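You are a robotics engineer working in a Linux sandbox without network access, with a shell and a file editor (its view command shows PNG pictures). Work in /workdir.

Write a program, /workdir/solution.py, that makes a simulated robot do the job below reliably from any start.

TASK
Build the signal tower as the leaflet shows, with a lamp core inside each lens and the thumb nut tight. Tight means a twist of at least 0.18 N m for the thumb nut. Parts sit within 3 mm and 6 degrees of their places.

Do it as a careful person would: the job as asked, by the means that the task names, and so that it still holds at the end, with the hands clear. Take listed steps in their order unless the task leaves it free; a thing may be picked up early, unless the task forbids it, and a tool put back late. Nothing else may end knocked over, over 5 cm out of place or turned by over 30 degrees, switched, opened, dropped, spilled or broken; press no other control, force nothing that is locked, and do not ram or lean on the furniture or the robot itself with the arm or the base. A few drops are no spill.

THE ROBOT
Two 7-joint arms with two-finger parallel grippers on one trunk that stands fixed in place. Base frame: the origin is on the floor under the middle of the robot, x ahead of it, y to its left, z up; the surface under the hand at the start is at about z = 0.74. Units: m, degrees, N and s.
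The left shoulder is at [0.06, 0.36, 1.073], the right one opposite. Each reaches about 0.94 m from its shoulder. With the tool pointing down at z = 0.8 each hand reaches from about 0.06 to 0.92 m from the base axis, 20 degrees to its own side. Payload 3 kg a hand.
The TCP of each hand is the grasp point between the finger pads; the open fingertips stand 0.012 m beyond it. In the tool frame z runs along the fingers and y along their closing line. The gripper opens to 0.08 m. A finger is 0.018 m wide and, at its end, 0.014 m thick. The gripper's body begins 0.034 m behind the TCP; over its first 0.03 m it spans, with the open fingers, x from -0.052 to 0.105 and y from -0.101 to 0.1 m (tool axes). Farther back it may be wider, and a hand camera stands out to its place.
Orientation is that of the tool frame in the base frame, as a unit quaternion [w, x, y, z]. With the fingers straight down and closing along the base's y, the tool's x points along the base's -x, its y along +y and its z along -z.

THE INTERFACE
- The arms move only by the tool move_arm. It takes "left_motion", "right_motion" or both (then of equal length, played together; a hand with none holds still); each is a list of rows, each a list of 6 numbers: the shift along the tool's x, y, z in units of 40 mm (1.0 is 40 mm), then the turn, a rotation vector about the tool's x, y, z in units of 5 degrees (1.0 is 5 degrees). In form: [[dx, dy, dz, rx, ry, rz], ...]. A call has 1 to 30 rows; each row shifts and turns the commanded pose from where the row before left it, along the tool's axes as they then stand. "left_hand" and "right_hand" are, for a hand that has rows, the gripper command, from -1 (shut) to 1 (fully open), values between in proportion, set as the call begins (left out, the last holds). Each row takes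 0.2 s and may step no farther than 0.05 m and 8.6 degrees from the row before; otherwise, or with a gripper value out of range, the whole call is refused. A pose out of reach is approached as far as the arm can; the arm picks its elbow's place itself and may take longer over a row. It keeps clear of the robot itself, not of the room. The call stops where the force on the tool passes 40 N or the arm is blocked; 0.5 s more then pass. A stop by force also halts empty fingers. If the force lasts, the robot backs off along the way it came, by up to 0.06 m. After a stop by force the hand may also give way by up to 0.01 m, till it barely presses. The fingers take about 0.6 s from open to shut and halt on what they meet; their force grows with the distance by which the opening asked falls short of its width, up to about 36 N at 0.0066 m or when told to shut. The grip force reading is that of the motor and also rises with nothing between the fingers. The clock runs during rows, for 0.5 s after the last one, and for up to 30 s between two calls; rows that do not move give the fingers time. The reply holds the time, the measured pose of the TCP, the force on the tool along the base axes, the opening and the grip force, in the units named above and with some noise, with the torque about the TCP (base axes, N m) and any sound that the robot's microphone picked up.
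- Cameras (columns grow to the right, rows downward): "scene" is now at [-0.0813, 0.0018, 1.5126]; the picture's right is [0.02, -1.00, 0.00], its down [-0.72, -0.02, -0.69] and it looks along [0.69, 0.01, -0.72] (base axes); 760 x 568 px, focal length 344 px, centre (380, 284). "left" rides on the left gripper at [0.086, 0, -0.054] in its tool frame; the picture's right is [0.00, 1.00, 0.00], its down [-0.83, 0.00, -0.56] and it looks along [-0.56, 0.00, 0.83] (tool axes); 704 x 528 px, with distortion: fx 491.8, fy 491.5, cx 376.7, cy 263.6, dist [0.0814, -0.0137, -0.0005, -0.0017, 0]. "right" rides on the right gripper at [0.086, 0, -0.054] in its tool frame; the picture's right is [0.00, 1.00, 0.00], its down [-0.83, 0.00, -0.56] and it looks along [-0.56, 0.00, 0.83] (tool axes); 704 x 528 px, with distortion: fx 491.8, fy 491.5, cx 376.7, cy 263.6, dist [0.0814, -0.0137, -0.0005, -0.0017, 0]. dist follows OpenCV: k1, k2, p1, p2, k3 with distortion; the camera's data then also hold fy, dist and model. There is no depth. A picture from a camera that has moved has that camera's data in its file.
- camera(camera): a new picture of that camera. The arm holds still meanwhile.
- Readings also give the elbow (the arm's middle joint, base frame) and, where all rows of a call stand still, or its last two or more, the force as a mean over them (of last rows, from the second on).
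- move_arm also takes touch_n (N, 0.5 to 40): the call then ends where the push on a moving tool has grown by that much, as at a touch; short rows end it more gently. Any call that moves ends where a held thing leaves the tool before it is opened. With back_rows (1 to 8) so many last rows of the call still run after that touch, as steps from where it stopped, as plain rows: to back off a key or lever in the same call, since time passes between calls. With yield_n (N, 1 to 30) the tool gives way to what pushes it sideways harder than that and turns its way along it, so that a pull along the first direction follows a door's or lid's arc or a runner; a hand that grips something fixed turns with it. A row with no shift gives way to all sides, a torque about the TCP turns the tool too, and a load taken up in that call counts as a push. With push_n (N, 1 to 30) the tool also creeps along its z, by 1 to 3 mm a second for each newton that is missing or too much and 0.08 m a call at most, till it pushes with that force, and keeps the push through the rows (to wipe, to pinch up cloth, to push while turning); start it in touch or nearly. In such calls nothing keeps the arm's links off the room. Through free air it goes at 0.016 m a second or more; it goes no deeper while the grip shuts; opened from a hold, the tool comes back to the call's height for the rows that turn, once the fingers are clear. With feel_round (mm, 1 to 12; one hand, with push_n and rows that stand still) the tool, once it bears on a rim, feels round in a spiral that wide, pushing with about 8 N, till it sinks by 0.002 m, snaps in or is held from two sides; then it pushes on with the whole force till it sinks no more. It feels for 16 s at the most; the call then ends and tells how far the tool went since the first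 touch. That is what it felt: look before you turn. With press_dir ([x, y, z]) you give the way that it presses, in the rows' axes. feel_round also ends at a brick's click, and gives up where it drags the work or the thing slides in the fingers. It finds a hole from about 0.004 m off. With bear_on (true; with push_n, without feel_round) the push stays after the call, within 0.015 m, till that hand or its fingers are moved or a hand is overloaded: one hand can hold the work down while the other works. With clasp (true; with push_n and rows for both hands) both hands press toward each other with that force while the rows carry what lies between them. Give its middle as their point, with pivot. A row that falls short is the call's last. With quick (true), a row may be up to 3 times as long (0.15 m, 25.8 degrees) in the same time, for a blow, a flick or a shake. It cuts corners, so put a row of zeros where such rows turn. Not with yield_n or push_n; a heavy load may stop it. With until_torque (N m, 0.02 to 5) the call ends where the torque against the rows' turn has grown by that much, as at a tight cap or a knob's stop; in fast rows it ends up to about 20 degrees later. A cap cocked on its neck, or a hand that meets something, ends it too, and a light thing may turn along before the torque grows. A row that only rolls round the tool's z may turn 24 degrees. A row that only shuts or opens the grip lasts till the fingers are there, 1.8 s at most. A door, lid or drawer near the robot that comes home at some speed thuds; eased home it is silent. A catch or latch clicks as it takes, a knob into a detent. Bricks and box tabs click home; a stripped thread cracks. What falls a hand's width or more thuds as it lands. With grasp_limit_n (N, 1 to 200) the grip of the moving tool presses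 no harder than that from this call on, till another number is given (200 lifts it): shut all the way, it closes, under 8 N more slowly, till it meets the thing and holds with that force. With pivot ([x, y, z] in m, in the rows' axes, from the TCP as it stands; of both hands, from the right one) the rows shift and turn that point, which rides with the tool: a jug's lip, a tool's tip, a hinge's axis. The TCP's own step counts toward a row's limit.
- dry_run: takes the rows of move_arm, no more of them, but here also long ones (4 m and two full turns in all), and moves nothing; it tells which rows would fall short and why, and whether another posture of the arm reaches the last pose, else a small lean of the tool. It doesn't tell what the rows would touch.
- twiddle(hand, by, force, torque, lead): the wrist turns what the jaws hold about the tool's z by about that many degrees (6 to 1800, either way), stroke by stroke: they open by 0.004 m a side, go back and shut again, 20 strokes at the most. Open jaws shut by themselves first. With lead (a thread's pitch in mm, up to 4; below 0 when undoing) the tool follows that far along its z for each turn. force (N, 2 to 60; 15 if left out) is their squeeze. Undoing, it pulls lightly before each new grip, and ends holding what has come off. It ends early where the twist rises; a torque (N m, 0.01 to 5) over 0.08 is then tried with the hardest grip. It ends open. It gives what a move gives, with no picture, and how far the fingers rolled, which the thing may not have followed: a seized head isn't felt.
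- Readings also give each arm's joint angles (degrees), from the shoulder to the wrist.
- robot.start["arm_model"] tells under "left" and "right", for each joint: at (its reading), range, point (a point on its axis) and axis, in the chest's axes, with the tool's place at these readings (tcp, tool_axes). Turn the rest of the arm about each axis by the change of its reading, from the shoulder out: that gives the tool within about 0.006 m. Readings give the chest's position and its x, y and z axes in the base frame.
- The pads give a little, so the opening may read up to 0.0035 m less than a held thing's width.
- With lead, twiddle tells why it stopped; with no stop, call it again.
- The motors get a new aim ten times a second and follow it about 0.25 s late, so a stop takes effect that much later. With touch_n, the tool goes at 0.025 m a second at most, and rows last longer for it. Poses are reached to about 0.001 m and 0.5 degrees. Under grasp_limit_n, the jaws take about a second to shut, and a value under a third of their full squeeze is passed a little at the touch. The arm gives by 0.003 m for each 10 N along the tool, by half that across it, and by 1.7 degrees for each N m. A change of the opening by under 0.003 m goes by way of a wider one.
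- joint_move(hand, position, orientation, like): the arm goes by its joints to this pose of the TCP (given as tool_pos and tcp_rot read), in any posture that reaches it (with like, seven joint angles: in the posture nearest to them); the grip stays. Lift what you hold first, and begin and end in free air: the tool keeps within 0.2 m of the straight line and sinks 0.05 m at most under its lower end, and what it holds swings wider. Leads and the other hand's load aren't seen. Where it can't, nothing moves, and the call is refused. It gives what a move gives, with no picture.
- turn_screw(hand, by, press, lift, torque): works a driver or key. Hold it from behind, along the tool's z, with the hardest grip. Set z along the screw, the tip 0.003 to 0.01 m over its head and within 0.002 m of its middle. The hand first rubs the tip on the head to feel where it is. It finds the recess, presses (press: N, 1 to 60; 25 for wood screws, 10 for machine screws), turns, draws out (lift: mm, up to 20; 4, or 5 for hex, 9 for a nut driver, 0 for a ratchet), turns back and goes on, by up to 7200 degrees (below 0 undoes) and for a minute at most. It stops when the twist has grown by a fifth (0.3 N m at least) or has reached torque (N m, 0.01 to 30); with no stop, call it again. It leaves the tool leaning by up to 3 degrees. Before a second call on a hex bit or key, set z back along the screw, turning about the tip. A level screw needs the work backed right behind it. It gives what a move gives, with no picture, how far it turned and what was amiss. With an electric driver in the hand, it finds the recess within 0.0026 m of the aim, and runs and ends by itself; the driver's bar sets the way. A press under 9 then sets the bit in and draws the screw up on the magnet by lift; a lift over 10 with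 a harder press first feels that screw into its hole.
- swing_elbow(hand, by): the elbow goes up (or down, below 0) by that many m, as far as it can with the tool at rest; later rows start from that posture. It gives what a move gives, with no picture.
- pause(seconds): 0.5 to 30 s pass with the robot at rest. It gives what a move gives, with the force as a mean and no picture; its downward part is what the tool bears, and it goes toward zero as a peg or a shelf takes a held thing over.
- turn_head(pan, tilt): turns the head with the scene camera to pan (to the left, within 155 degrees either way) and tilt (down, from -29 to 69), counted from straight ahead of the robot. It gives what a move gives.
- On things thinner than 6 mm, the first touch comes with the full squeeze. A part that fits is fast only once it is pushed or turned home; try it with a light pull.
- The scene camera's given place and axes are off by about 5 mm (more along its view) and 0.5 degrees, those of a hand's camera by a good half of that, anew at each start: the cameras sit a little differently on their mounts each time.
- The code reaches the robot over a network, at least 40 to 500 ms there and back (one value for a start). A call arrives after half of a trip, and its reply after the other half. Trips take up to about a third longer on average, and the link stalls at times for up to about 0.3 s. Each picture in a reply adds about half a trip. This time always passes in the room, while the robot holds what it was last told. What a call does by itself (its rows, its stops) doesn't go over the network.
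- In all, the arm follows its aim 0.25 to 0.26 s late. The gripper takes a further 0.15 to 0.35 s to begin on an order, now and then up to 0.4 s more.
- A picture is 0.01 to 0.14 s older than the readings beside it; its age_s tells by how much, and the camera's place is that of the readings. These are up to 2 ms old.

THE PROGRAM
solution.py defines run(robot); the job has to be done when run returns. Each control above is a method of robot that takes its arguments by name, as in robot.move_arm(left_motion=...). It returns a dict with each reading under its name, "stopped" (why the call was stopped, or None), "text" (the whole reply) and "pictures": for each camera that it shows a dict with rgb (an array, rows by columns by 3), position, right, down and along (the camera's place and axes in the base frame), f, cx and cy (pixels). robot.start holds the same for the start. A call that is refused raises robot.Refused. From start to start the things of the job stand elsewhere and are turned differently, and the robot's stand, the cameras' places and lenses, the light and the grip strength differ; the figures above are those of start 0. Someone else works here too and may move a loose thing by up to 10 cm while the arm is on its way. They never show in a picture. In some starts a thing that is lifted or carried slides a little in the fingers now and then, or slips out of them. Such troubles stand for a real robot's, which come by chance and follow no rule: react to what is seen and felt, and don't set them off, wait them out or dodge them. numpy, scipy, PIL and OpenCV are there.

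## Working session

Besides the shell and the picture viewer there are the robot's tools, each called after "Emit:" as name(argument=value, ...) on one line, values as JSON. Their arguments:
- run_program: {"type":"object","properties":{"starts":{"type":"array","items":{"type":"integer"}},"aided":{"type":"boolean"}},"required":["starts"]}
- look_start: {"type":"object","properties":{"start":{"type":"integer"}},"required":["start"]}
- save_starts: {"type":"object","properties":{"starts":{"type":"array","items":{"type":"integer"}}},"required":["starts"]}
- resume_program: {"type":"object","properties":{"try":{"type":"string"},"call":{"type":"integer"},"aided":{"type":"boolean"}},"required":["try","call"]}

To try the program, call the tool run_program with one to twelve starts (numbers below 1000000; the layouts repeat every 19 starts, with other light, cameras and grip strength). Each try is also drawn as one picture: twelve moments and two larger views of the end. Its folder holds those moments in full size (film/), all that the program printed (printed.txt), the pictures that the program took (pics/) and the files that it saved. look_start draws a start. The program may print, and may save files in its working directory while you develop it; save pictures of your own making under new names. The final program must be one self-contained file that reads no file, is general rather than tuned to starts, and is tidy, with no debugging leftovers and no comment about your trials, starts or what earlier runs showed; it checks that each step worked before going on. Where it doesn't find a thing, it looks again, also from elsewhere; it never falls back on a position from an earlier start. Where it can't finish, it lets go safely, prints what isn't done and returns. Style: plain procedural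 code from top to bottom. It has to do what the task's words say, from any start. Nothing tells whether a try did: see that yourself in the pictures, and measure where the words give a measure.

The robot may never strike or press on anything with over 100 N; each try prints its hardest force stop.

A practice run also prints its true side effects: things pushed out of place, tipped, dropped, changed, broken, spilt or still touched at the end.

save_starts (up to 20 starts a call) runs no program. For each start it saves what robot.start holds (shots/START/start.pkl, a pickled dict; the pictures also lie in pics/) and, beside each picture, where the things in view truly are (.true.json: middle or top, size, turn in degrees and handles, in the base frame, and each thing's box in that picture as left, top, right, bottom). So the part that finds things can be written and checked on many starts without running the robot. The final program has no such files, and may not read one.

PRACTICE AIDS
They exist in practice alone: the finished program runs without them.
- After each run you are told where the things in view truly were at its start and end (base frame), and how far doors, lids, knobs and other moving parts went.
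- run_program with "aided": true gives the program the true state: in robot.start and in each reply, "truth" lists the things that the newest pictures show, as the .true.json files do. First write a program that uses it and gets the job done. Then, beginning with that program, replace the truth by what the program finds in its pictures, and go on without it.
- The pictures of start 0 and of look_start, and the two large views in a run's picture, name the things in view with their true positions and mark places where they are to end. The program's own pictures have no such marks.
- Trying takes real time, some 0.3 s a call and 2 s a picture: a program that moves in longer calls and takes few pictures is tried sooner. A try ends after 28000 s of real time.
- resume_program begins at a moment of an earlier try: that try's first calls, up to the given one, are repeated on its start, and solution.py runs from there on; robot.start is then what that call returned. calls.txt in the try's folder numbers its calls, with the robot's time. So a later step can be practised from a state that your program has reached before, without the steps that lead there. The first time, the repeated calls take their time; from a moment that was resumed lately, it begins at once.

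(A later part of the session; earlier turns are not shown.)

```bash
cd /workdir; cp solution.py /tmp/sol_028_final.py; cp solution.py dev/sol_028_final.py.bak; cat src/10_head.py src/30_arm.py
```

```text
"""Builds the signal tower: threads the parts on the rod in the leaflet's order and tightens the nut.

All parts are round, so each is found and measured by fitting its drawn outline to the edges in
the hand cameras' pictures. Lengths are in metres and angles in degrees, unless marked otherwise.
"""
from itertools import product

import cv2
import numpy as np
from scipy.ndimage import binary_erosion, distance_transform_edt, gaussian_filter1d, maximum_filter
from scipy.spatial import cKDTree
from scipy.spatial.transform import Rotation

MM = 0.001
UP = np.array([0.0, 0.0, 1.0])
HANDS = ("left", "right")

# The hand camera on its mount, in the tool frame (columns: right, down, along).
CAMERA_AT = np.array([0.0862, 0.0, -0.0542])
CAMERA_AXES = np.array([[0.0, -0.82693, -0.56231], [1.0, 0.0, 0.0], [0.0, -0.56231, 0.82693]])
TABLE_BLUE = np.array([103.0, 125.0, 146.0])

# Shapes in mm, as circles (radius, height over the underside): those that make the outline, those that show
# on top, those whose near half shows, and those that show from under. The face is a flat ring (inner, outer, height).
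LENS = {"outline": [(24.9, 0), (24.9, 30)], "marks": [(22.2, 30)], "creases": [], "under": [(22.2, 0)],
        "face": (22, 25, 30)}
SHAPES = {
    "lamp core": {"colour": "white", "outline": [(11, 0), (11, 22.7)], "marks": [(3.55, 22.2)],
                  "creases": [(11, 22.5)], "under": [(3.55, 0.5)], "face": (5, 10, 23)},
    "green lens": {"colour": "green", **LENS},
    "orange lens": {"colour": "amber", **LENS},
    "red lens": {"colour": "red", **LENS},
    "divider disc": {"colour": "black", "outline": [(25.5, 3.3), (25.5, 10.8), (19.8, 14)], "marks": [(4.6, 14)],
                     "creases": [(21.3, 11.3)], "under": [(4.6, 0)], "face": (6, 24, 12)},
    "buzzer": {"colour": "grey", "outline": [(19.8, 0), (25, 3), (25, 24.1), (24.5, 24.6)], "marks": [(3.6, 24.6)],
               "creases": [(25, 24.1)], "under": [(4.6, 0)], "face": (6, 24, 25)},
    "top cover": {"colour": "black", "outline": [(25, 0), (25, 9), (11, 14)], "marks": [(3.6, 14)],
                  "creases": [(25, 9)], "under": [(4.6, 0)], "face": (6, 24, 10)},
    "thumb nut": {"colour": "amber", "outline": [(9, 0), (12.6, 4.7), (12.6, 15.8)], "marks": [(4.1, 15.8)],
                  "creases": [(12.6, 15.7)], "under": [(8.9, 0), (4.1, 0)], "face": (5, 12, 16)},
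    "base": {"colour": "black", "outline": [(44.85, 0), (44.85, 5), (43.9, 6), (25, 35.5)], "marks": [],
             "creases": [], "under": [], "face": (8, 43, 7)},
}
ONE_WAY_UP = ("buzzer", "top cover", "thumb nut")
DISCS = ("divider disc", "top cover")
ROD = [(2.9, 40), (2.9, 188.8), (2.2, 189.8)]
THREAD = [(2.9, 172), (2.9, 188.8), (2.2, 189.8)]

ROD_TOP = 0.190
LEAFLET = (0.145, 0.42, 0.287)  # depth of its foot, width, height
LEAFLET_SLOPE = 2.75
TABLE_Z = 0.74
CELL = 0.004  # of the table's map

# The leaflet's steps: the part, and the height of its underside over the table when it is home.
STEPS = [("lamp core", 0.038), ("green lens", 0.035), ("divider disc", 0.0618),
         ("lamp core", 0.0758), ("orange lens", 0.0728), ("divider disc", 0.0997),
         ("lamp core", 0.1137), ("red lens", 0.1107), ("buzzer", 0.1376),
         ("top cover", 0.1624), ("thumb nut", 0.1763)]

# With the tool leaning this far, the rod passes in front of the hand, so a lens is taken to its seat.
LENS_LEAN = 62
RIGHTING_LEAN = -28  # a fallen part is gripped at this lean and set down at a much higher one
GRIP_FORCE = 20.0
SURE = 0.72  # the score of a part that is clearly recognised
EASY = 220  # the cost of a plan that leaves room to spare
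TIGHT = 0.18
NUT_TORQUE = 0.27


class Trouble(Exception):
    """A step could not be done."""


# ---------------------------------------------------------------- the arm's shape and room to move

def tool_axes(heading, lean, roll=0):
    """The tool with its camera toward heading. A lean tips the fingers that way, a roll tips them sideways."""
    return turn("z", heading) @ turn("y", -lean) @ turn("x", roll + 180)


def lean_of(axes):
    return np.degrees(np.arcsin(axes[2, 0]))


def forward(job, hand, joints):
    """The tool's place and axes for these joint angles, and each joint's point and axis."""
    model = job["arm_model"][hand]
    points, axes = np.array(model["point"]) + job["chest"], np.array(model["axis"])
    turns = Rotation.from_rotvec(axes * np.radians(joints - model["at"])[:, None]).as_matrix()
    rotation, shift = np.eye(3), np.zeros(3)
    for index, joint in enumerate(turns):
        pivot = rotation @ points[index] + shift
        axes[index] = rotation @ axes[index]
        rotation = rotation @ joint
        shift = pivot - rotation @ points[index]
        points[index] = pivot
    return rotation @ (model["tcp"] + job["chest"]) + shift, rotation @ np.array(model["tool_axes"]).T, points, axes


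def inverse(job, hand, place, axes, joints, keep_swing=False):
    """The joint angles with which the arm gets to a pose from the given ones, or None."""
    moving, stride = ([1, 1, 0, 1, 1, 1, 1], 25) if keep_swing else (1, 10)
    for _ in range(16):
        at, now, points, lines = forward(job, hand, joints)
        error = np.concatenate([place - at, 0.3 * Rotation.from_matrix(axes @ now.T).as_rotvec()])
        if np.linalg.norm(error) < 0.002:
            return joints
        slopes = np.vstack([np.cross(lines, at - points).T, 0.3 * lines.T]) * moving
        step = np.degrees(slopes.T @ np.linalg.solve(slopes @ slopes.T + 3e-4 * np.eye(6), error))
        joints = joints + step * min(1.0, stride / np.abs(step).max())
    return None


def shoulder_of(job, hand):
    return job["chest"] + job["arm_model"][hand]["point"][0]


def other_hand(hand):
    return HANDS[hand == "left"]


def nearer_hand(job, place):
    return min(HANDS, key=lambda hand: np.linalg.norm(shoulder_of(job, hand) - place))


def bearing(job, hand, place):
    offset = place - shoulder_of(job, hand)
    return np.degrees(np.arctan2(offset[1], offset[0]))


def in_reach(job, hand, place, axes):
    return np.linalg.norm(place - 0.23 * axes[:, 2] - shoulder_of(job, hand)) < 0.81


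def usable(job, hand, joints):
    """Whether joint angles lie well inside their ranges, with the elbow and the wrist bent."""
    low, high = np.array(job["arm_model"][hand]["range"], float).T
    low[[3, 5]] = 24, 0
    return joints is not None and np.all((joints > low + 14) & (joints < high - 14))


def posture(job, hand, place, axes, swing=0):
    """Usable joint angles for a pose, with the elbow swung out by this much, or None."""
    if not in_reach(job, hand, place, axes):
        return None
    model = job["arm_model"][hand]
    joints = np.array([bearing(job, hand, place) * model["axis"][0][2], 35, 0, 100, 0, 45, 0])
    _, plain, _, lines = forward(job, hand, joints)
    tip = Rotation.align_vectors([plain[:, 2]], [axes[:, 2]])[0].as_matrix()
    joints[6] = np.degrees(Rotation.from_matrix(tip @ axes @ plain.T).as_rotvec() @ lines[6])
    joints[[0, 2]] += -0.8 * swing, swing
    joints = inverse(job, hand, place, axes, joints, keep_swing=True)
    if joints is not None:
        joints[6] = wrapped(joints[6] - np.mean(model["range"][6])) + np.mean(model["range"][6])
    return joints if usable(job, hand, joints) else None


def strain(joints):
    """How awkward a posture is: the arm stretched, the wrist straight or a joint near its end."""
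    return (2 * max(0, 60 - joints[3]) + 1.5 * max(0, 45 - joints[5]) + 0.5 * max(0, abs(joints[4]) - 70)
            + max(0, abs(joints[6] + 45) - 120))


def hand_boxes(opening):
    """The gripper in its own frame, in mm and for y >= 0, as boxes (middle, half size): fingertip first."""
    side = opening / MM / 2
    return np.array([[0, side + 7, 1, 9, 7, 11], [0, side + 17, -22, 11, 10, 12], [0, 0, -70, 21, 101, 36],
                     [-38, 0, -65, 14, 17, 20], [90, 0, -65, 18, 15, 17], [55, 0, -82, 30, 8, 15],
                     [0, 40, -125, 45, 50, 20]])


def hand_clearance(cloud, place, axes, opening):
    """The least distance between the obstacle points and the gripper, up to 0.05 m."""
    local = (cloud - place) @ axes / MM
    local[:, 1] = np.abs(local[:, 1])
    least = 50.0
    for box in hand_boxes(opening):
        excess = np.abs(local - box[:3]) - box[3:]
        excess = excess[excess.max(axis=1) < least]
        distances = np.linalg.norm(np.maximum(excess, 0), axis=1) + np.minimum(excess.max(axis=1), 0)
        least = distances.min(initial=least)
    return least * MM


def bar_distance(points, start, end, radius):
    line = end - start
    share = np.clip((points - start) @ line / (line @ line), 0, 1)
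    return np.linalg.norm(points - start - share[:, None] * line, axis=1) - radius


def arm_clearance(job, hand, cloud, joints):
    """The least distance between the obstacle points and the wrist or the forearm, up to 0.05 m."""
    place, axes, points, lines = forward(job, hand, joints)
    wrist, inward = points[4], lines[5] * (-1 if hand == "left" else 1)
    forearm = wrist + 0.22 * lines[4] * np.sign((points[3] - wrist) @ lines[4])
    bars = [(place - 0.15 * axes[:, 2], place - 0.25 * axes[:, 2], 0.048),
            (wrist - 0.022 * inward, place - 0.207 * axes[:, 2], 0.05),
            (wrist - 0.015 * inward, wrist + 0.085 * inward, 0.052),
            (wrist + 0.08 * inward, forearm + 0.02 * inward, 0.047), (forearm, points[3], 0.06)]
    return min(bar_distance(cloud[::3], *bar).min(initial=0.05) for bar in bars)


def crowding(room):
    return 300 * max(0.0, 1 - room / 0.025) ** 2


def stance(job, hand, cloud, place, axes):
    """How awkward it is to come straight down to a pose (infinite where the arm can't), and the elbow's swing."""
    best = np.inf, 0
    for swing in 0, 30, -30, 60, -60:
        high = posture(job, hand, np.append(place[:2], safe_level(job)), axes, swing)
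        low = None if high is None else inverse(job, hand, place, axes, high)
        if low is None and swing == 0:
            break
        room = arm_clearance(job, hand, cloud, low) if usable(job, hand, low) else 0
        if room > 0.009:
            best = min(best, (max(strain(low), strain(high)) + crowding(room - 0.005) + 0.5 * abs(swing), swing))
        if room > 0.025:
            break
    return best


def body_points(place, width, height):
    """Points on the side and the top of an upright cylinder."""
    radius, levels = width / 2 / MM, np.linspace(0, height, int(height / 0.008) + 2) / MM
    rings = [circle(radius, level, max(4, int(radius))) for level in levels]
    return place + np.concatenate(rings + [circle(radius / 2, height / MM, 8)])


def part_points(part):
    width, height = size_of(part["name"])
    return body_points(part["place"], *((np.hypot(width, height), width) if part["tilt"] == 90 else (width, height)))


def leaflet_points(place, axes):
    """Points on the leaflet's face and on the sides of the wedge under it."""
    depth, width, height = LEAFLET
    level, side = np.meshgrid(np.arange(0, height, 0.0045), np.linspace(-width / 2, width / 2, 90))
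    face = np.stack([level / LEAFLET_SLOPE, side, level], axis=-1).reshape(-1, 3)
    along, end, level = np.meshgrid(np.arange(0, depth, 0.006), [-0.5, 0.5], np.arange(0.004, height, 0.006))
    wedge = (level < LEAFLET_SLOPE * along) & ((along < height / LEAFLET_SLOPE) | (level < 0.005))
    ends = np.stack([along, end * width, level], axis=-1)[wedge]
    return place + np.concatenate([face, ends]) @ axes.T


def tower_sizes(job):
    """The widths and heights of the base's flange, the stack and the rod."""
    return (0.092, 0.01), (0.052, job["stack"]), (0.006, ROD_TOP)


def obstacles(job, but=None, tower=True):
    """Points on all that the arm must keep off, except one loose part."""
    clouds = [job["surroundings"]] + [leaflet_points(*pose) for pose in job["leaflet"]]
    if tower and job["tower"] is not None:
        clouds += [body_points(job["tower"], *size) for size in tower_sizes(job)]
    clouds += [part_points(part) for part in job["loose"] if part is not but]
    return np.concatenate(clouds)


def around(cloud, place, radius):
    return cloud[np.linalg.norm(cloud - place, axis=1) < radius]


# ---------------------------------------------------------------- moving

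def command(job, control, **arguments):
    """Calls the robot, keeps its readings and notices when a held part is lost."""
    reply = job["now"] = getattr(job["robot"], control)(**arguments)
    trace(job, control, arguments)  #D
    held = job["held"]
    if held and ("left the tool" in (reply["stopped"] or "") or reply[held["hand"] + "_finger_gap"] < held["gap"] / 2):
        job["held"] = None
        raise Trouble("the %s slipped out of the fingers" % held["name"])
    return reply


def look(job, hand):
    return make_view(job["robot"].camera(camera=hand)["pictures"][hand], job["mount"][hand])


def tool_pose(job, hand):
    w, x, y, z = job["now"][hand + "_tcp_rot"]
    return np.array(job["now"][hand + "_tool_pos"]), Rotation.from_quat([x, y, z, w]).as_matrix()


def reading_offset(job, hand, view):
    """What to add to a place measured in this view to get it in the terms of the tool's readings."""
    return tool_pose(job, hand)[0] - view["tool"][0]


def rows_between(start, end, step):
    rotation = Rotation.from_matrix(start[1].T @ end[1]).as_rotvec()
    count = int(max(np.linalg.norm(end[0] - start[0]) / step, np.degrees(np.linalg.norm(rotation)) / 8)) + 1
    rows = []
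    for index in range(count):
        axes = start[1] @ Rotation.from_rotvec(rotation * index / count).as_matrix()
        shift = axes.T @ (end[0] - start[0]) / count
        rows.append(np.concatenate([shift / 0.04, np.degrees(rotation) / count / 5]).tolist())
    return rows


def follow(job, hand, poses, step=0.04, opening=None, **options):
    """Moves the tool through the poses and lets it come to rest; returns whether nothing stopped it."""
    path = [tool_pose(job, hand)] + list(poses)
    rows = [row for start, end in zip(path, path[1:]) for row in rows_between(start, end, step)] + [[0.0] * 6]
    if opening is not None:
        options[hand + "_hand"] = float(np.clip(opening / 0.04 - 1, -1, 1))
    for first in range(0, len(rows), 30):
        if command(job, "move_arm", **{hand + "_motion": rows[first:first + 30]}, **options)["stopped"]:
            return False
    return True


def shift_by(job, hand, shift, **options):
    place, axes = tool_pose(job, hand)
    return follow(job, hand, [(place + shift, axes)], **options)


def settle(job, hand, place, axes, within=0.6 * MM, tries=4, **options):
    """Closes in on a pose by the readings; returns the distance that is left."""
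    for attempt in range(tries + 1):
        at, now = tool_pose(job, hand)
        left = np.linalg.norm((place - at) * [1, 1, 0.5])
        askew = np.degrees(Rotation.from_matrix(axes @ now.T).magnitude()) > 0.5
        if (left < within and not askew) or attempt == tries:
            trace(job, "settled", {"tries": attempt, "left": (place - at) / MM})  #D
            return left
        aim = at + (place - at) * (1.0 if left > 0.002 else 0.8), axes if askew else now
        if not follow(job, hand, [aim], 0.02, **options):
            raise Trouble("the %s hand met something" % hand)


def set_grip(job, hand, opening, force=GRIP_FORCE):
    """Sets the opening (0 grips); returns the opening that the fingers reach."""
    job["held"] = None
    order = {hand + "_motion": [[0.0] * 6], hand + "_hand": float(np.clip(opening / 0.04 - 1, -1, 1))}
    return command(job, "move_arm", grasp_limit_n=force, **order)[hand + "_finger_gap"]


def safe_level(job):
    return job["table"] + ROD_TOP + 0.05


def crossing(job, hand, place, axes, level):
    """Poses at one height from over the tool to over a place, turning as the joints would."""
    at, now = tool_pose(job, hand)
    first = np.array(job["now"][hand + "_joint angles"])
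    last = posture(job, hand, np.append(place[:2], level), axes)
    if last is None:
        last = posture(job, hand, place, axes)
    if last is None:
        raise Trouble("a pose is out of reach")
    shares = np.linspace(0, 1, int(np.abs(last - first).max() / 25) + 3)
    poses = [(at, now)] + [forward(job, hand, first + (last - first) * share)[:2] for share in shares[1:-1]]
    return [(np.append(point[:2], level), turned) for point, turned in poses + [(place, axes)]]


def set_elbow(job, hand, cloud, place, axes):
    """Before going down to a pose, changes the arm's posture if the present one lacks room there."""
    joints = inverse(job, hand, place, axes, np.array(job["now"][hand + "_joint angles"]))
    if joints is not None and arm_clearance(job, hand, cloud, joints) > 0.022 and joints[5] > 20:
        return
    like = posture(job, hand, *tool_pose(job, hand), stance(job, hand, cloud, place, axes)[1])
    if like is not None and np.abs(like - job["now"][hand + "_joint angles"]).max() > 4:
        command(job, "joint_move", hand=hand, position=list(job["now"][hand + "_tool_pos"]),
                orientation=list(job["now"][hand + "_tcp_rot"]), like=like.tolist())


def travel(job, hand, place, axes, opening=None, deeper=0.0, alone=True, gently=False):
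    """Goes up, across above the rod and down to a pose, from which the tool may then go deeper."""
    if alone and other_hand(hand) in job["out"]:
        park(job, other_hand(hand))
    job["out"].add(hand)
    cloud, start = obstacles(job), tool_pose(job, hand)
    for level in max(safe_level(job), min(place[2], start[0][2])) + np.array([0.0, 0.04, 0.09]):
        path = crossing(job, hand, place, axes, level)
        if min(hand_clearance(cloud, *pose, 0.08) for pose in path) > 0.015:
            break
    rise = [path[0]] * 2 if start[0][2] < level - 0.002 else []
    over = np.append(place[:2], max(level, place[2])), axes
    arrived = follow(job, hand, rise + path[1:-1] + [over], opening=opening)
    if arrived and place[2] - deeper < job["table"] + ROD_TOP:
        set_elbow(job, hand, cloud, place - deeper * UP, axes)
    if arrived and place[2] < level - 0.002:
        arrived = follow(job, hand, [over, (place, axes)], **({"touch_n": 8} if gently else {}))
    if not arrived or np.linalg.norm(tool_pose(job, hand)[0] - place) > 0.012:
        raise Trouble("the %s arm did not get to where it should" % hand)


def parking_place(job, hand):
    return np.array([0.45, (0.46 if hand == "left" else -0.46) + 0.5 * job["tower"][1], job["table"] + 0.34])


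def park(job, hand):
    travel(job, hand, parking_place(job, hand), tool_axes(180, 0), alone=False)
    job["out"].discard(hand)


def clear_hands(job):
    for hand in sorted(job["out"]):
        park(job, hand)
```

```bash
cd /workdir; cat src/50_work.py
```

```text
# ---------------------------------------------------------------- taking a part and putting it down

def height_of(job, hand):
    return tool_pose(job, hand)[0][2]


def close_on(job, hand, name, place, roll=0, by_ends=False):
    """Grips the part between the fingers, and notes how it lies in the hand if it stands upright.

    Rolled fingers may or may not tip the part their way, so it is taken to be tipped by half as much."""
    gap = set_grip(job, hand, 0)
    if not -0.004 < gap - size_of(name)[int(by_ends)] < (0.007 if roll else 0.002):
        raise Trouble("the %s is not properly between the fingers" % name)
    at, axes = tool_pose(job, hand)
    pose = axes.T @ (place - at) * [1, 0, 1], tool_axes(0, lean_of(axes), roll / 2).T
    job["held"] = {"name": name, "hand": hand, "pose": pose, "gap": gap}


def last_look(job, hand, part, name):
    """How far a loose part is from where it was noted; None if it proves to be the other kind of disc."""
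    view, start = look(job, hand), resting_pose(part)
    fits = {kind: fit_shape([view], SHAPES[kind], start, freedom_of(0.005, 0.0007), 0.007)
            for kind in (DISCS if name in DISCS and not part["tilt"] else [name])}
    kind = max(fits, key=lambda kind: fits[kind][1])
    (seen, _), score = fits[kind]
    trace(job, "last look", {"moved": (seen - start[0]) / MM, "scores": [round(f[1], 2) for f in fits.values()]})  #D
    if score < (0.45 if part["tilt"] else 0.6):
        raise Trouble("the %s is no longer where it was" % name)
    if kind != name:
        part.update(new_part(kind, part["place"], score))
        return None
    return (seen - start[0] + reading_offset(job, hand, view)) * [1, 1, 0]


def pick(job, plan):
    """Takes a last look at a loose part and grips it. Returns False if it is not of the kind planned for."""
    hand, part, name, (place, axes) = plan["hand"], plan["part"], plan["name"], plan["pose"]
    part["known"] = False
    job["failed"].append((hand, place, axes))
    travel(job, hand, place + 0.045 * UP, axes, opening_for(name, plan["aside"]), 0.045, gently=plan["cost"] > 150)
    shift = last_look(job, hand, part, name)
    if shift is not None:
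        settle(job, hand, place + shift + 0.04 * UP, axes, 0.003, 1)
        if not follow(job, hand, [(place + shift + 0.002 * UP, axes)], touch_n=5) or "leant" in job["now"]["text"]:
            raise Trouble("the arm met something beside the %s" % name)
        settle(job, hand, place + shift, axes, 0.5 * MM if name == "thumb nut" else 1.2 * MM, 3)
        close_on(job, hand, name, part["place"] + shift, plan["roll"], plan.get("by ends", False))
        job["loose"] = [other for other in job["loose"] if other is not part]
    job["failed"].pop()
    return shift is not None


def close_shape(name):
    """A part's shape in the hand or on the rod, where other pale things may adjoin it."""
    shape = SHAPES[name]
    return {**shape, "colour": None} if shape["colour"] in ("white", "grey") else shape


def measure_held(job, view, may_tip=True):
    """Measures anew how the part lies in the hand, where it may have slid; returns whether that worked."""
    held, (at, axes) = job["held"], view["tool"]
    shape = {**close_shape(held["name"]), "bore": [(22.3, 0)] * held["name"].endswith("lens")}
    start = at + axes @ held["pose"][0], axes @ held["pose"][1]
    up, across = start[1][:, 2], axes[:, 1]
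    ways = np.zeros((4, 6))
    ways[:3, :3] = np.cross(across, up), across, up
    ways[3] = np.concatenate([np.cross(across, start[0] - at), across]) * may_tip
    pose, score = fit_shape([view], shape, start, ways * np.array([[2], [1], [1], [25]]) * MM, 0.003)
    trace(job, "in hand", {"score": score, "shift": axes.T @ (pose[0] - start[0]) / MM, "tilt": np.degrees(Rotation.from_matrix(pose[1] @ start[1].T).as_rotvec() @ across)})  #D
    if score < 0.7:
        guesses = [shifted(start, np.array([ahead * MM, 0, rise * MM, np.radians(tilt)]) @ ways)
                   for ahead, rise, tilt in [(0, 0, 0), (0, -4, 0), (0, -8, 0), (4, 0, 0), (-4, 0, 0), (4, -4, 0),
                                             (-4, -4, 0), (0, 0, 12), (0, 0, -12), (0, -4, 15), (0, -4, -15)]]
        slid = best_fit([view], shape, guesses, ways * np.array([[4], [1], [4], [150]]) * MM)
        if slid[1] > score + 0.12:
            pose, score = slid
        trace(job, "in hand wide", {"score": score, "shift": axes.T @ (pose[0] - start[0]) / MM, "tilt": np.degrees(Rotation.from_matrix(pose[1] @ start[1].T).as_rotvec() @ across)})  #D
    if score > 0.45:
        held["pose"] = axes.T @ (pose[0] - at), axes.T @ pose[1]
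    return score > 0.45


def holding_pose(job, heading, place):
    """The tool's pose, at this heading, that holds the part upright with its underside at a place."""
    offset, held = job["held"]["pose"]
    axes = tool_axes(heading, lean_of(held.T), np.degrees(np.arctan2(-held[1, 2], -held[2, 2])))
    return place - axes @ offset, axes


def set_down(job, place, axes, above):
    """Lowers the held part from a height above a pose until it touches, and leaves it."""
    name, hand = job["held"]["name"], job["held"]["hand"]
    travel(job, hand, place + above * UP, axes, deeper=above)
    follow(job, hand, [(place, axes)], touch_n=3)
    set_grip(job, hand, opening_for(name))
    shift_by(job, hand, 0.045 * UP)


def put_down(job, heading, spot):
    """Stands the held part on a free spot of the table."""
    name = job["held"]["name"]
    set_down(job, *holding_pose(job, heading, spot - 0.003 * UP), 0.033)
    job["loose"].append(new_part(name, spot))


def turn_over(job, plan):
    """Sets a fallen part down in its new attitude and looks how it has come to rest."""
    set_down(job, *plan["release"], 0.045)
    if not examine(job, np.append(plan["release"][0][:2], job["table"]), [plan["name"]]):
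        raise Trouble("the %s has rolled away" % plan["name"])


def slide_leaflet(job, shift):
    """Pushes the leaflet along the table by its edge and looks where it has got to."""
    push = leaflet_push(job, shift)
    if push is None:
        raise Trouble("no hand can slide the leaflet")
    hand, first, last = push
    place, axes = job["leaflet"][0]
    clear_hands(job)
    travel(job, hand, *first, opening=0.0, gently=True)
    follow(job, hand, [last], touch_n=8)
    job["leaflet"] = [(place + shift * axes[:, 1], axes)]
    shift_by(job, hand, -0.015 * np.sign(shift) * axes[:, 1])
    look_around(job)


def leaflet_offset(job):
    """How far the leaflet has to slide to its left to be back in its place."""
    return sum((home - place) @ axes[:, 1] for (place, axes), (home, _) in zip(job["leaflet"], job["leaflet home"]))


def restore_leaflet(job):
    for _ in range(3):
        if abs(leaflet_offset(job)) > 0.02:
            slide_leaflet(job, leaflet_offset(job))
    if abs(leaflet_offset(job)) > 0.02:
        raise Trouble("the leaflet is not back in its place")


def fetch(job, name):
    """Takes a part of this kind into a hand that can bring it to the rod; returns the heading to use there."""
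    for _ in range(12):
        sure, doubtful = candidates(job, name)
        plan = (plan_righting(job) or plan_ahead(job) or plan_for(job, sure, name)
                or plan_unblocking(job, name) or plan_for(job, doubtful, name))
        if plan is None:
            break
        trace(job, "plan " + name, {**plan, "at": plan["part"]["place"], "pose": 0, "release": "release" in plan and lean_of(plan["release"][1])})  #D
        if "slide" in plan:
            slide_leaflet(job, plan["slide"])
        elif pick(job, plan):
            if "release" in plan:
                turn_over(job, plan)
            elif "spot" in plan:
                put_down(job, plan["goal heading"], plan["spot"])
            else:
                return plan["goal heading"]
    raise Trouble("no %s was found where a hand can take it" % name)


# ---------------------------------------------------------------- work at the rod

def sight_rod(job, hand, view, hiding=()):
    """The rod's foot as this view shows it."""
    foot, stack = job["foot"][hand], ([(25.5, 36), (25.5, job["stack"] / MM)], upright(job["foot"][hand]))
    spread, values = np.array([0.5, 0.5, 0.3]) * MM, np.zeros(3)
    for reach in 4, 2:
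        found = match_tower(view, foot + values * spread, reach, hiding=[stack, *hiding])
        values = solve(lambda x: np.concatenate([misfit(view, upright(foot + x * spread), pairs) for pairs in found]),
                       0.3 * np.concatenate([pairs["weight"] for pairs in found]), values, 0.6)
    trace(job, "rod", {"shift": values * spread / MM, "points": [int((p["weight"] > 0.3).sum()) for p in found], "agree": [round(float(agreement(view, upright(foot + values * spread), p)), 2) for p in found]})  #D
    return foot + values * spread


def line_up(job, heading, clear, deeper=0.0):
    """Holds the part over the rod and measures both; returns the rod's foot in the terms of the readings."""
    held = job["held"]
    hand = held["hand"]
    travel(job, hand, *holding_pose(job, heading, job["foot"][hand] + (ROD_TOP + clear) * UP), deeper=deeper)
    view = look(job, hand)
    if not measure_held(job, view):
        raise Trouble("the %s lies oddly in the hand" % held["name"])
    at, axes = view["tool"]
    body = SHAPES[held["name"]]["outline"], (at + axes @ held["pose"][0], axes @ held["pose"][1])
    hiding = [] if held["name"].endswith("lens") else [body]
    return sight_rod(job, hand, view, hiding) + reading_offset(job, hand, view)


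def underside(job):
    """The height of the held part's underside over the table."""
    at, axes = tool_pose(job, job["held"]["hand"])
    return (at + axes @ job["held"]["pose"][0])[2] - job["table"]


def thread_part(job, heading, seat):
    """Slips the held part over the rod, takes it down as far as the hand can go and lets it slide home."""
    name, hand = job["held"]["name"], job["held"]["hand"]
    for nudge in (0, 0), (0, 0), (1.3, 0), (-1.3, 0), (0, 1.3), (0, -1.3):
        foot = line_up(job, heading, 0.032) + turn("z", heading) @ np.append(nudge, 0) * MM
        place, axes = holding_pose(job, heading, foot + (ROD_TOP + 0.003) * UP)
        settle(job, hand, place, axes, 0.6 * MM, 4)
        lowest = max(foot[2] + ROD_TOP - 0.029, holding_pose(job, heading, foot + (seat - 0.002) * UP)[0][2])
        follow(job, hand, [(np.append(place[:2], lowest), axes)], touch_n=6)
        trace(job, "threaded", {"under tip": (ROD_TOP - underside(job)) / MM})  #D
        if underside(job) < ROD_TOP - (0.004 if name == "thumb nut" else 0.016):
            set_grip(job, hand, opening_for(name))
            return
    raise Trouble("the %s would not go over the rod" % name)


def seat_lens(job, heading, seat):
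    """Lowers the held lens round the rod and its lamp core until it stands.

    The tool never leans less than LENS_LEAN, as the camera would meet the rod. Close over the seat
    the lens's lower edge is dark on dark, so its tilt is measured only on the way there."""
    held = job["held"]
    name, hand, back = held["name"], held["hand"], -0.005 * turn("z", heading)[:, 0]
    foot = line_up(job, heading, 0.022, ROD_TOP + 0.022 - seat)
    axes = tool_axes(heading, max(LENS_LEAN, lean_of(held["pose"][1].T)))
    place = foot + back - axes @ held["pose"][0]
    settle(job, hand, place + (ROD_TOP + 0.005) * UP, axes, 0.0015, 2)
    if not follow(job, hand, [(place + (seat + 0.008) * UP, axes)], touch_n=5):
        raise Trouble("the %s met something on its way down" % name)
    view = look(job, hand)
    measure_held(job, view, may_tip=False)
    place = sight_rod(job, hand, view) + reading_offset(job, hand, view) - axes @ held["pose"][0]
    settle(job, hand, place + (seat + 0.006) * UP, axes, touch_n=6)
    follow(job, hand, [(place + (seat - 0.004) * UP, axes)], touch_n=3)
    trace(job, "lens down", {"over seat": (underside(job) - seat) / MM})  #D
    set_grip(job, hand, opening_for(name))
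    shift_by(job, hand, 1.6 * back)


def fit_on_rod(views, name, home):
    """The pose of a part that was put on the rod, looked for at its home first, and the fit's score."""
    lens, shape = name.endswith("lens"), close_shape(name)
    freedom = freedom_of(0.003, 0.001, 2) if lens else freedom_of(0.0005, 0.003, 2)
    best = fit_shape(views, shape, upright(home), freedom, 0.003)
    if best[1] > 0.7:
        return best
    if lens:
        freedom, shifts = freedom_of(0.004, 0.002, 6), np.concatenate([circle(4, 1, 6), circle(9, 1, 12)])
        starts = [shifted(upright(home), np.append(shift, np.cross(UP, shift) * tilt))
                  for shift, tilt in product(shifts, (10, 30))]
    else:
        starts = [upright(home + rise * UP) for rise in np.arange(0.004, TABLE_Z + ROD_TOP - home[2] + 0.004, 0.004)]
    amiss = fit_shape(views, shape, best_fit(views, shape, starts, freedom)[0], freedom, 0.003)
    return amiss if amiss[1] > best[1] + 0.08 else best


def is_home(pose, score, home):
    tilt = np.degrees(np.arccos(min(1.0, pose[1][2, 2])))
    off = pose[0] - home
    trace(None, "seat", {"score": score, "off": off / MM, "tilt": tilt})  #D
    return score > 0.55 and np.linalg.norm(off[:2]) < 0.002 and abs(off[2]) < 0.0025 and tilt < 4


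def glance(job, hand, name, seat):
    """Whether the part that this hand has just let go is seen at its home."""
    shift_by(job, hand, UP * max(0.0, job["table"] + seat + size_of(name)[1] + 0.03 - height_of(job, hand)))
    view = look(job, hand)
    home = sight_rod(job, hand, view, [(SHAPES[name]["outline"], upright(job["foot"][hand] + seat * UP))]) + seat * UP
    return is_home(*fit_on_rod([view], name, home), home)


def inspect(job, name, seat):
    """Looks at the tower from two sides; returns whether the part is on it and whether it is at its home."""
    hand = nearer_hand(job, job["tower"])
    home, (width, height) = job["foot"][hand] + seat * UP, size_of(name)
    views = side_views(job, hand, home + height * UP, [safe_level(job)])
    pose, score = fit_on_rod(views, name, home)
    shares = [colour_share(view, name, body_points(home, width, height)) for view in views]
    trace(job, "inspected", {"shares": np.array(shares)})  #D
    return score > 0.55 or (name.endswith("lens") and min(shares) > 0.2), is_home(pose, score, home)


def hand_for_tower(job, name, seat, lean):
    """The hand and the heading that best get at a part on the tower."""
    cloud = obstacles(job, tower=False)
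    grip = min((best_grip(job, hand, name, job["tower"] + seat * UP, lean, cloud) for hand in HANDS), key=cost_of)
    if grip is None:
        raise Trouble("no hand can get at the %s" % name)
    return grip["hand"], grip["heading"]


def retake_lens(job, name, seat):
    """Grips a lens that lies amiss on the tower; returns the heading."""
    hand, heading = hand_for_tower(job, name, seat, LENS_LEAN)
    home, back = job["foot"][hand] + seat * UP, -0.005 * turn("z", heading)[:, 0]
    travel(job, hand, *grip_pose(name, home + back + 0.035 * UP, heading, LENS_LEAN), 0.08, 0.035, gently=True)
    view = look(job, hand)
    place = fit_on_rod([view], name, home)[0][0] + reading_offset(job, hand, view)
    path = [grip_pose(name, place + shift, heading, LENS_LEAN) for shift in (back + 0.02 * UP, back, 0.0)]
    follow(job, hand, path, touch_n=5)
    close_on(job, hand, name, place)
    return heading


def face_nut(job, hand, seat):
    """Looks at the nut on the rod and centres the open fingers on it; returns how far it has yet to go down."""
    view, home = look(job, hand), job["foot"][hand] + seat * UP
    pose, score = fit_on_rod([view], "thumb nut", home)
    trace(job, "nut", {"score": score, "off": (pose[0] - home) / MM})  #D
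    if score < 0.5:
        raise Trouble("the thumb nut is not on the rod")
    above = max(0.0, pose[0][2] - home[2])
    place = home + UP * (above + size_of("thumb nut")[1]) + reading_offset(job, hand, view)
    joints = np.array(job["now"][hand + "_joint angles"])
    _, axes, _, lines = forward(job, hand, joints)
    low, high = job["arm_model"][hand]["range"][6]
    unwind = max(0.0, 150 - (joints[6] - low if lines[6][2] > 0 else high - joints[6]))
    heading = np.degrees(np.arctan2(axes[1, 0], axes[0, 0]))
    follow(job, hand, [(place, tool_axes(heading + unwind * share, 0)) for share in (0.5, 1)])
    settle(job, hand, place, tool_axes(heading + unwind, 0), 0.001, 2)
    return above


def roll_tool(job, hand, degrees, rows=1):
    """Turns the tool about its own axis by so much a row; returns the twist that it then bears."""
    reply = command(job, "move_arm", **{hand + "_motion": [[0, 0, 0, 0, 0, degrees / 5]] * rows})
    return reply[hand + "_torque"][2]


def wring_nut(job, hand):
    """Turns the nut on with the hardest grip; returns the greatest twist that it bore.

    Where small steps do not bring the twist to NUT_TORQUE, as with a weak grip, a brisk stroke follows:
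    slipping fingers pass on more twist when they move fast."""
    set_grip(job, hand, 0, 200)
    twists, most = [roll_tool(job, hand, 3)], 0.0
    while len(twists) < 15 and most < NUT_TORQUE:
        twists.append(roll_tool(job, hand, 3))
        most = max(most, np.mean(twists[-2:]))
    if most < NUT_TORQUE:
        roll_tool(job, hand, 22, 3)
    trace(job, "wrung", {"twists": np.array(twists)})  #D
    set_grip(job, hand, opening_for("thumb nut"))
    return most


def tighten_nut(job, hand, seat):
    """Turns the nut that stands on the rod's end down until it is tight on the cover.

    A grip that reaches TIGHT but not NUT_TORQUE makes up for it with more strokes, each of which gains a little."""
    above, stiff, firm = face_nut(job, hand, seat), False, 0
    for _ in range(20):
        if above > 0.0006 and not stiff:
            by = min(1800, 360 * above / MM)
            stiff = command(job, "twiddle", hand=hand, by=by, force=15, torque=TIGHT, lead=1)["stopped"]
            above = face_nut(job, hand, seat)
            continue
        twist = wring_nut(job, hand)
        above, stiff = face_nut(job, hand, seat), twist > 0.1
        firm += twist > TIGHT or firm > 0
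        if twist > TIGHT and above > 0.0015:
            command(job, "twiddle", hand=hand, by=-360, force=40, lead=-1)
            above, stiff, firm = face_nut(job, hand, seat), False, 0
        elif twist > NUT_TORQUE or firm == 7:
            return
    if not firm:
        raise Trouble("the thumb nut did not get tight")
```

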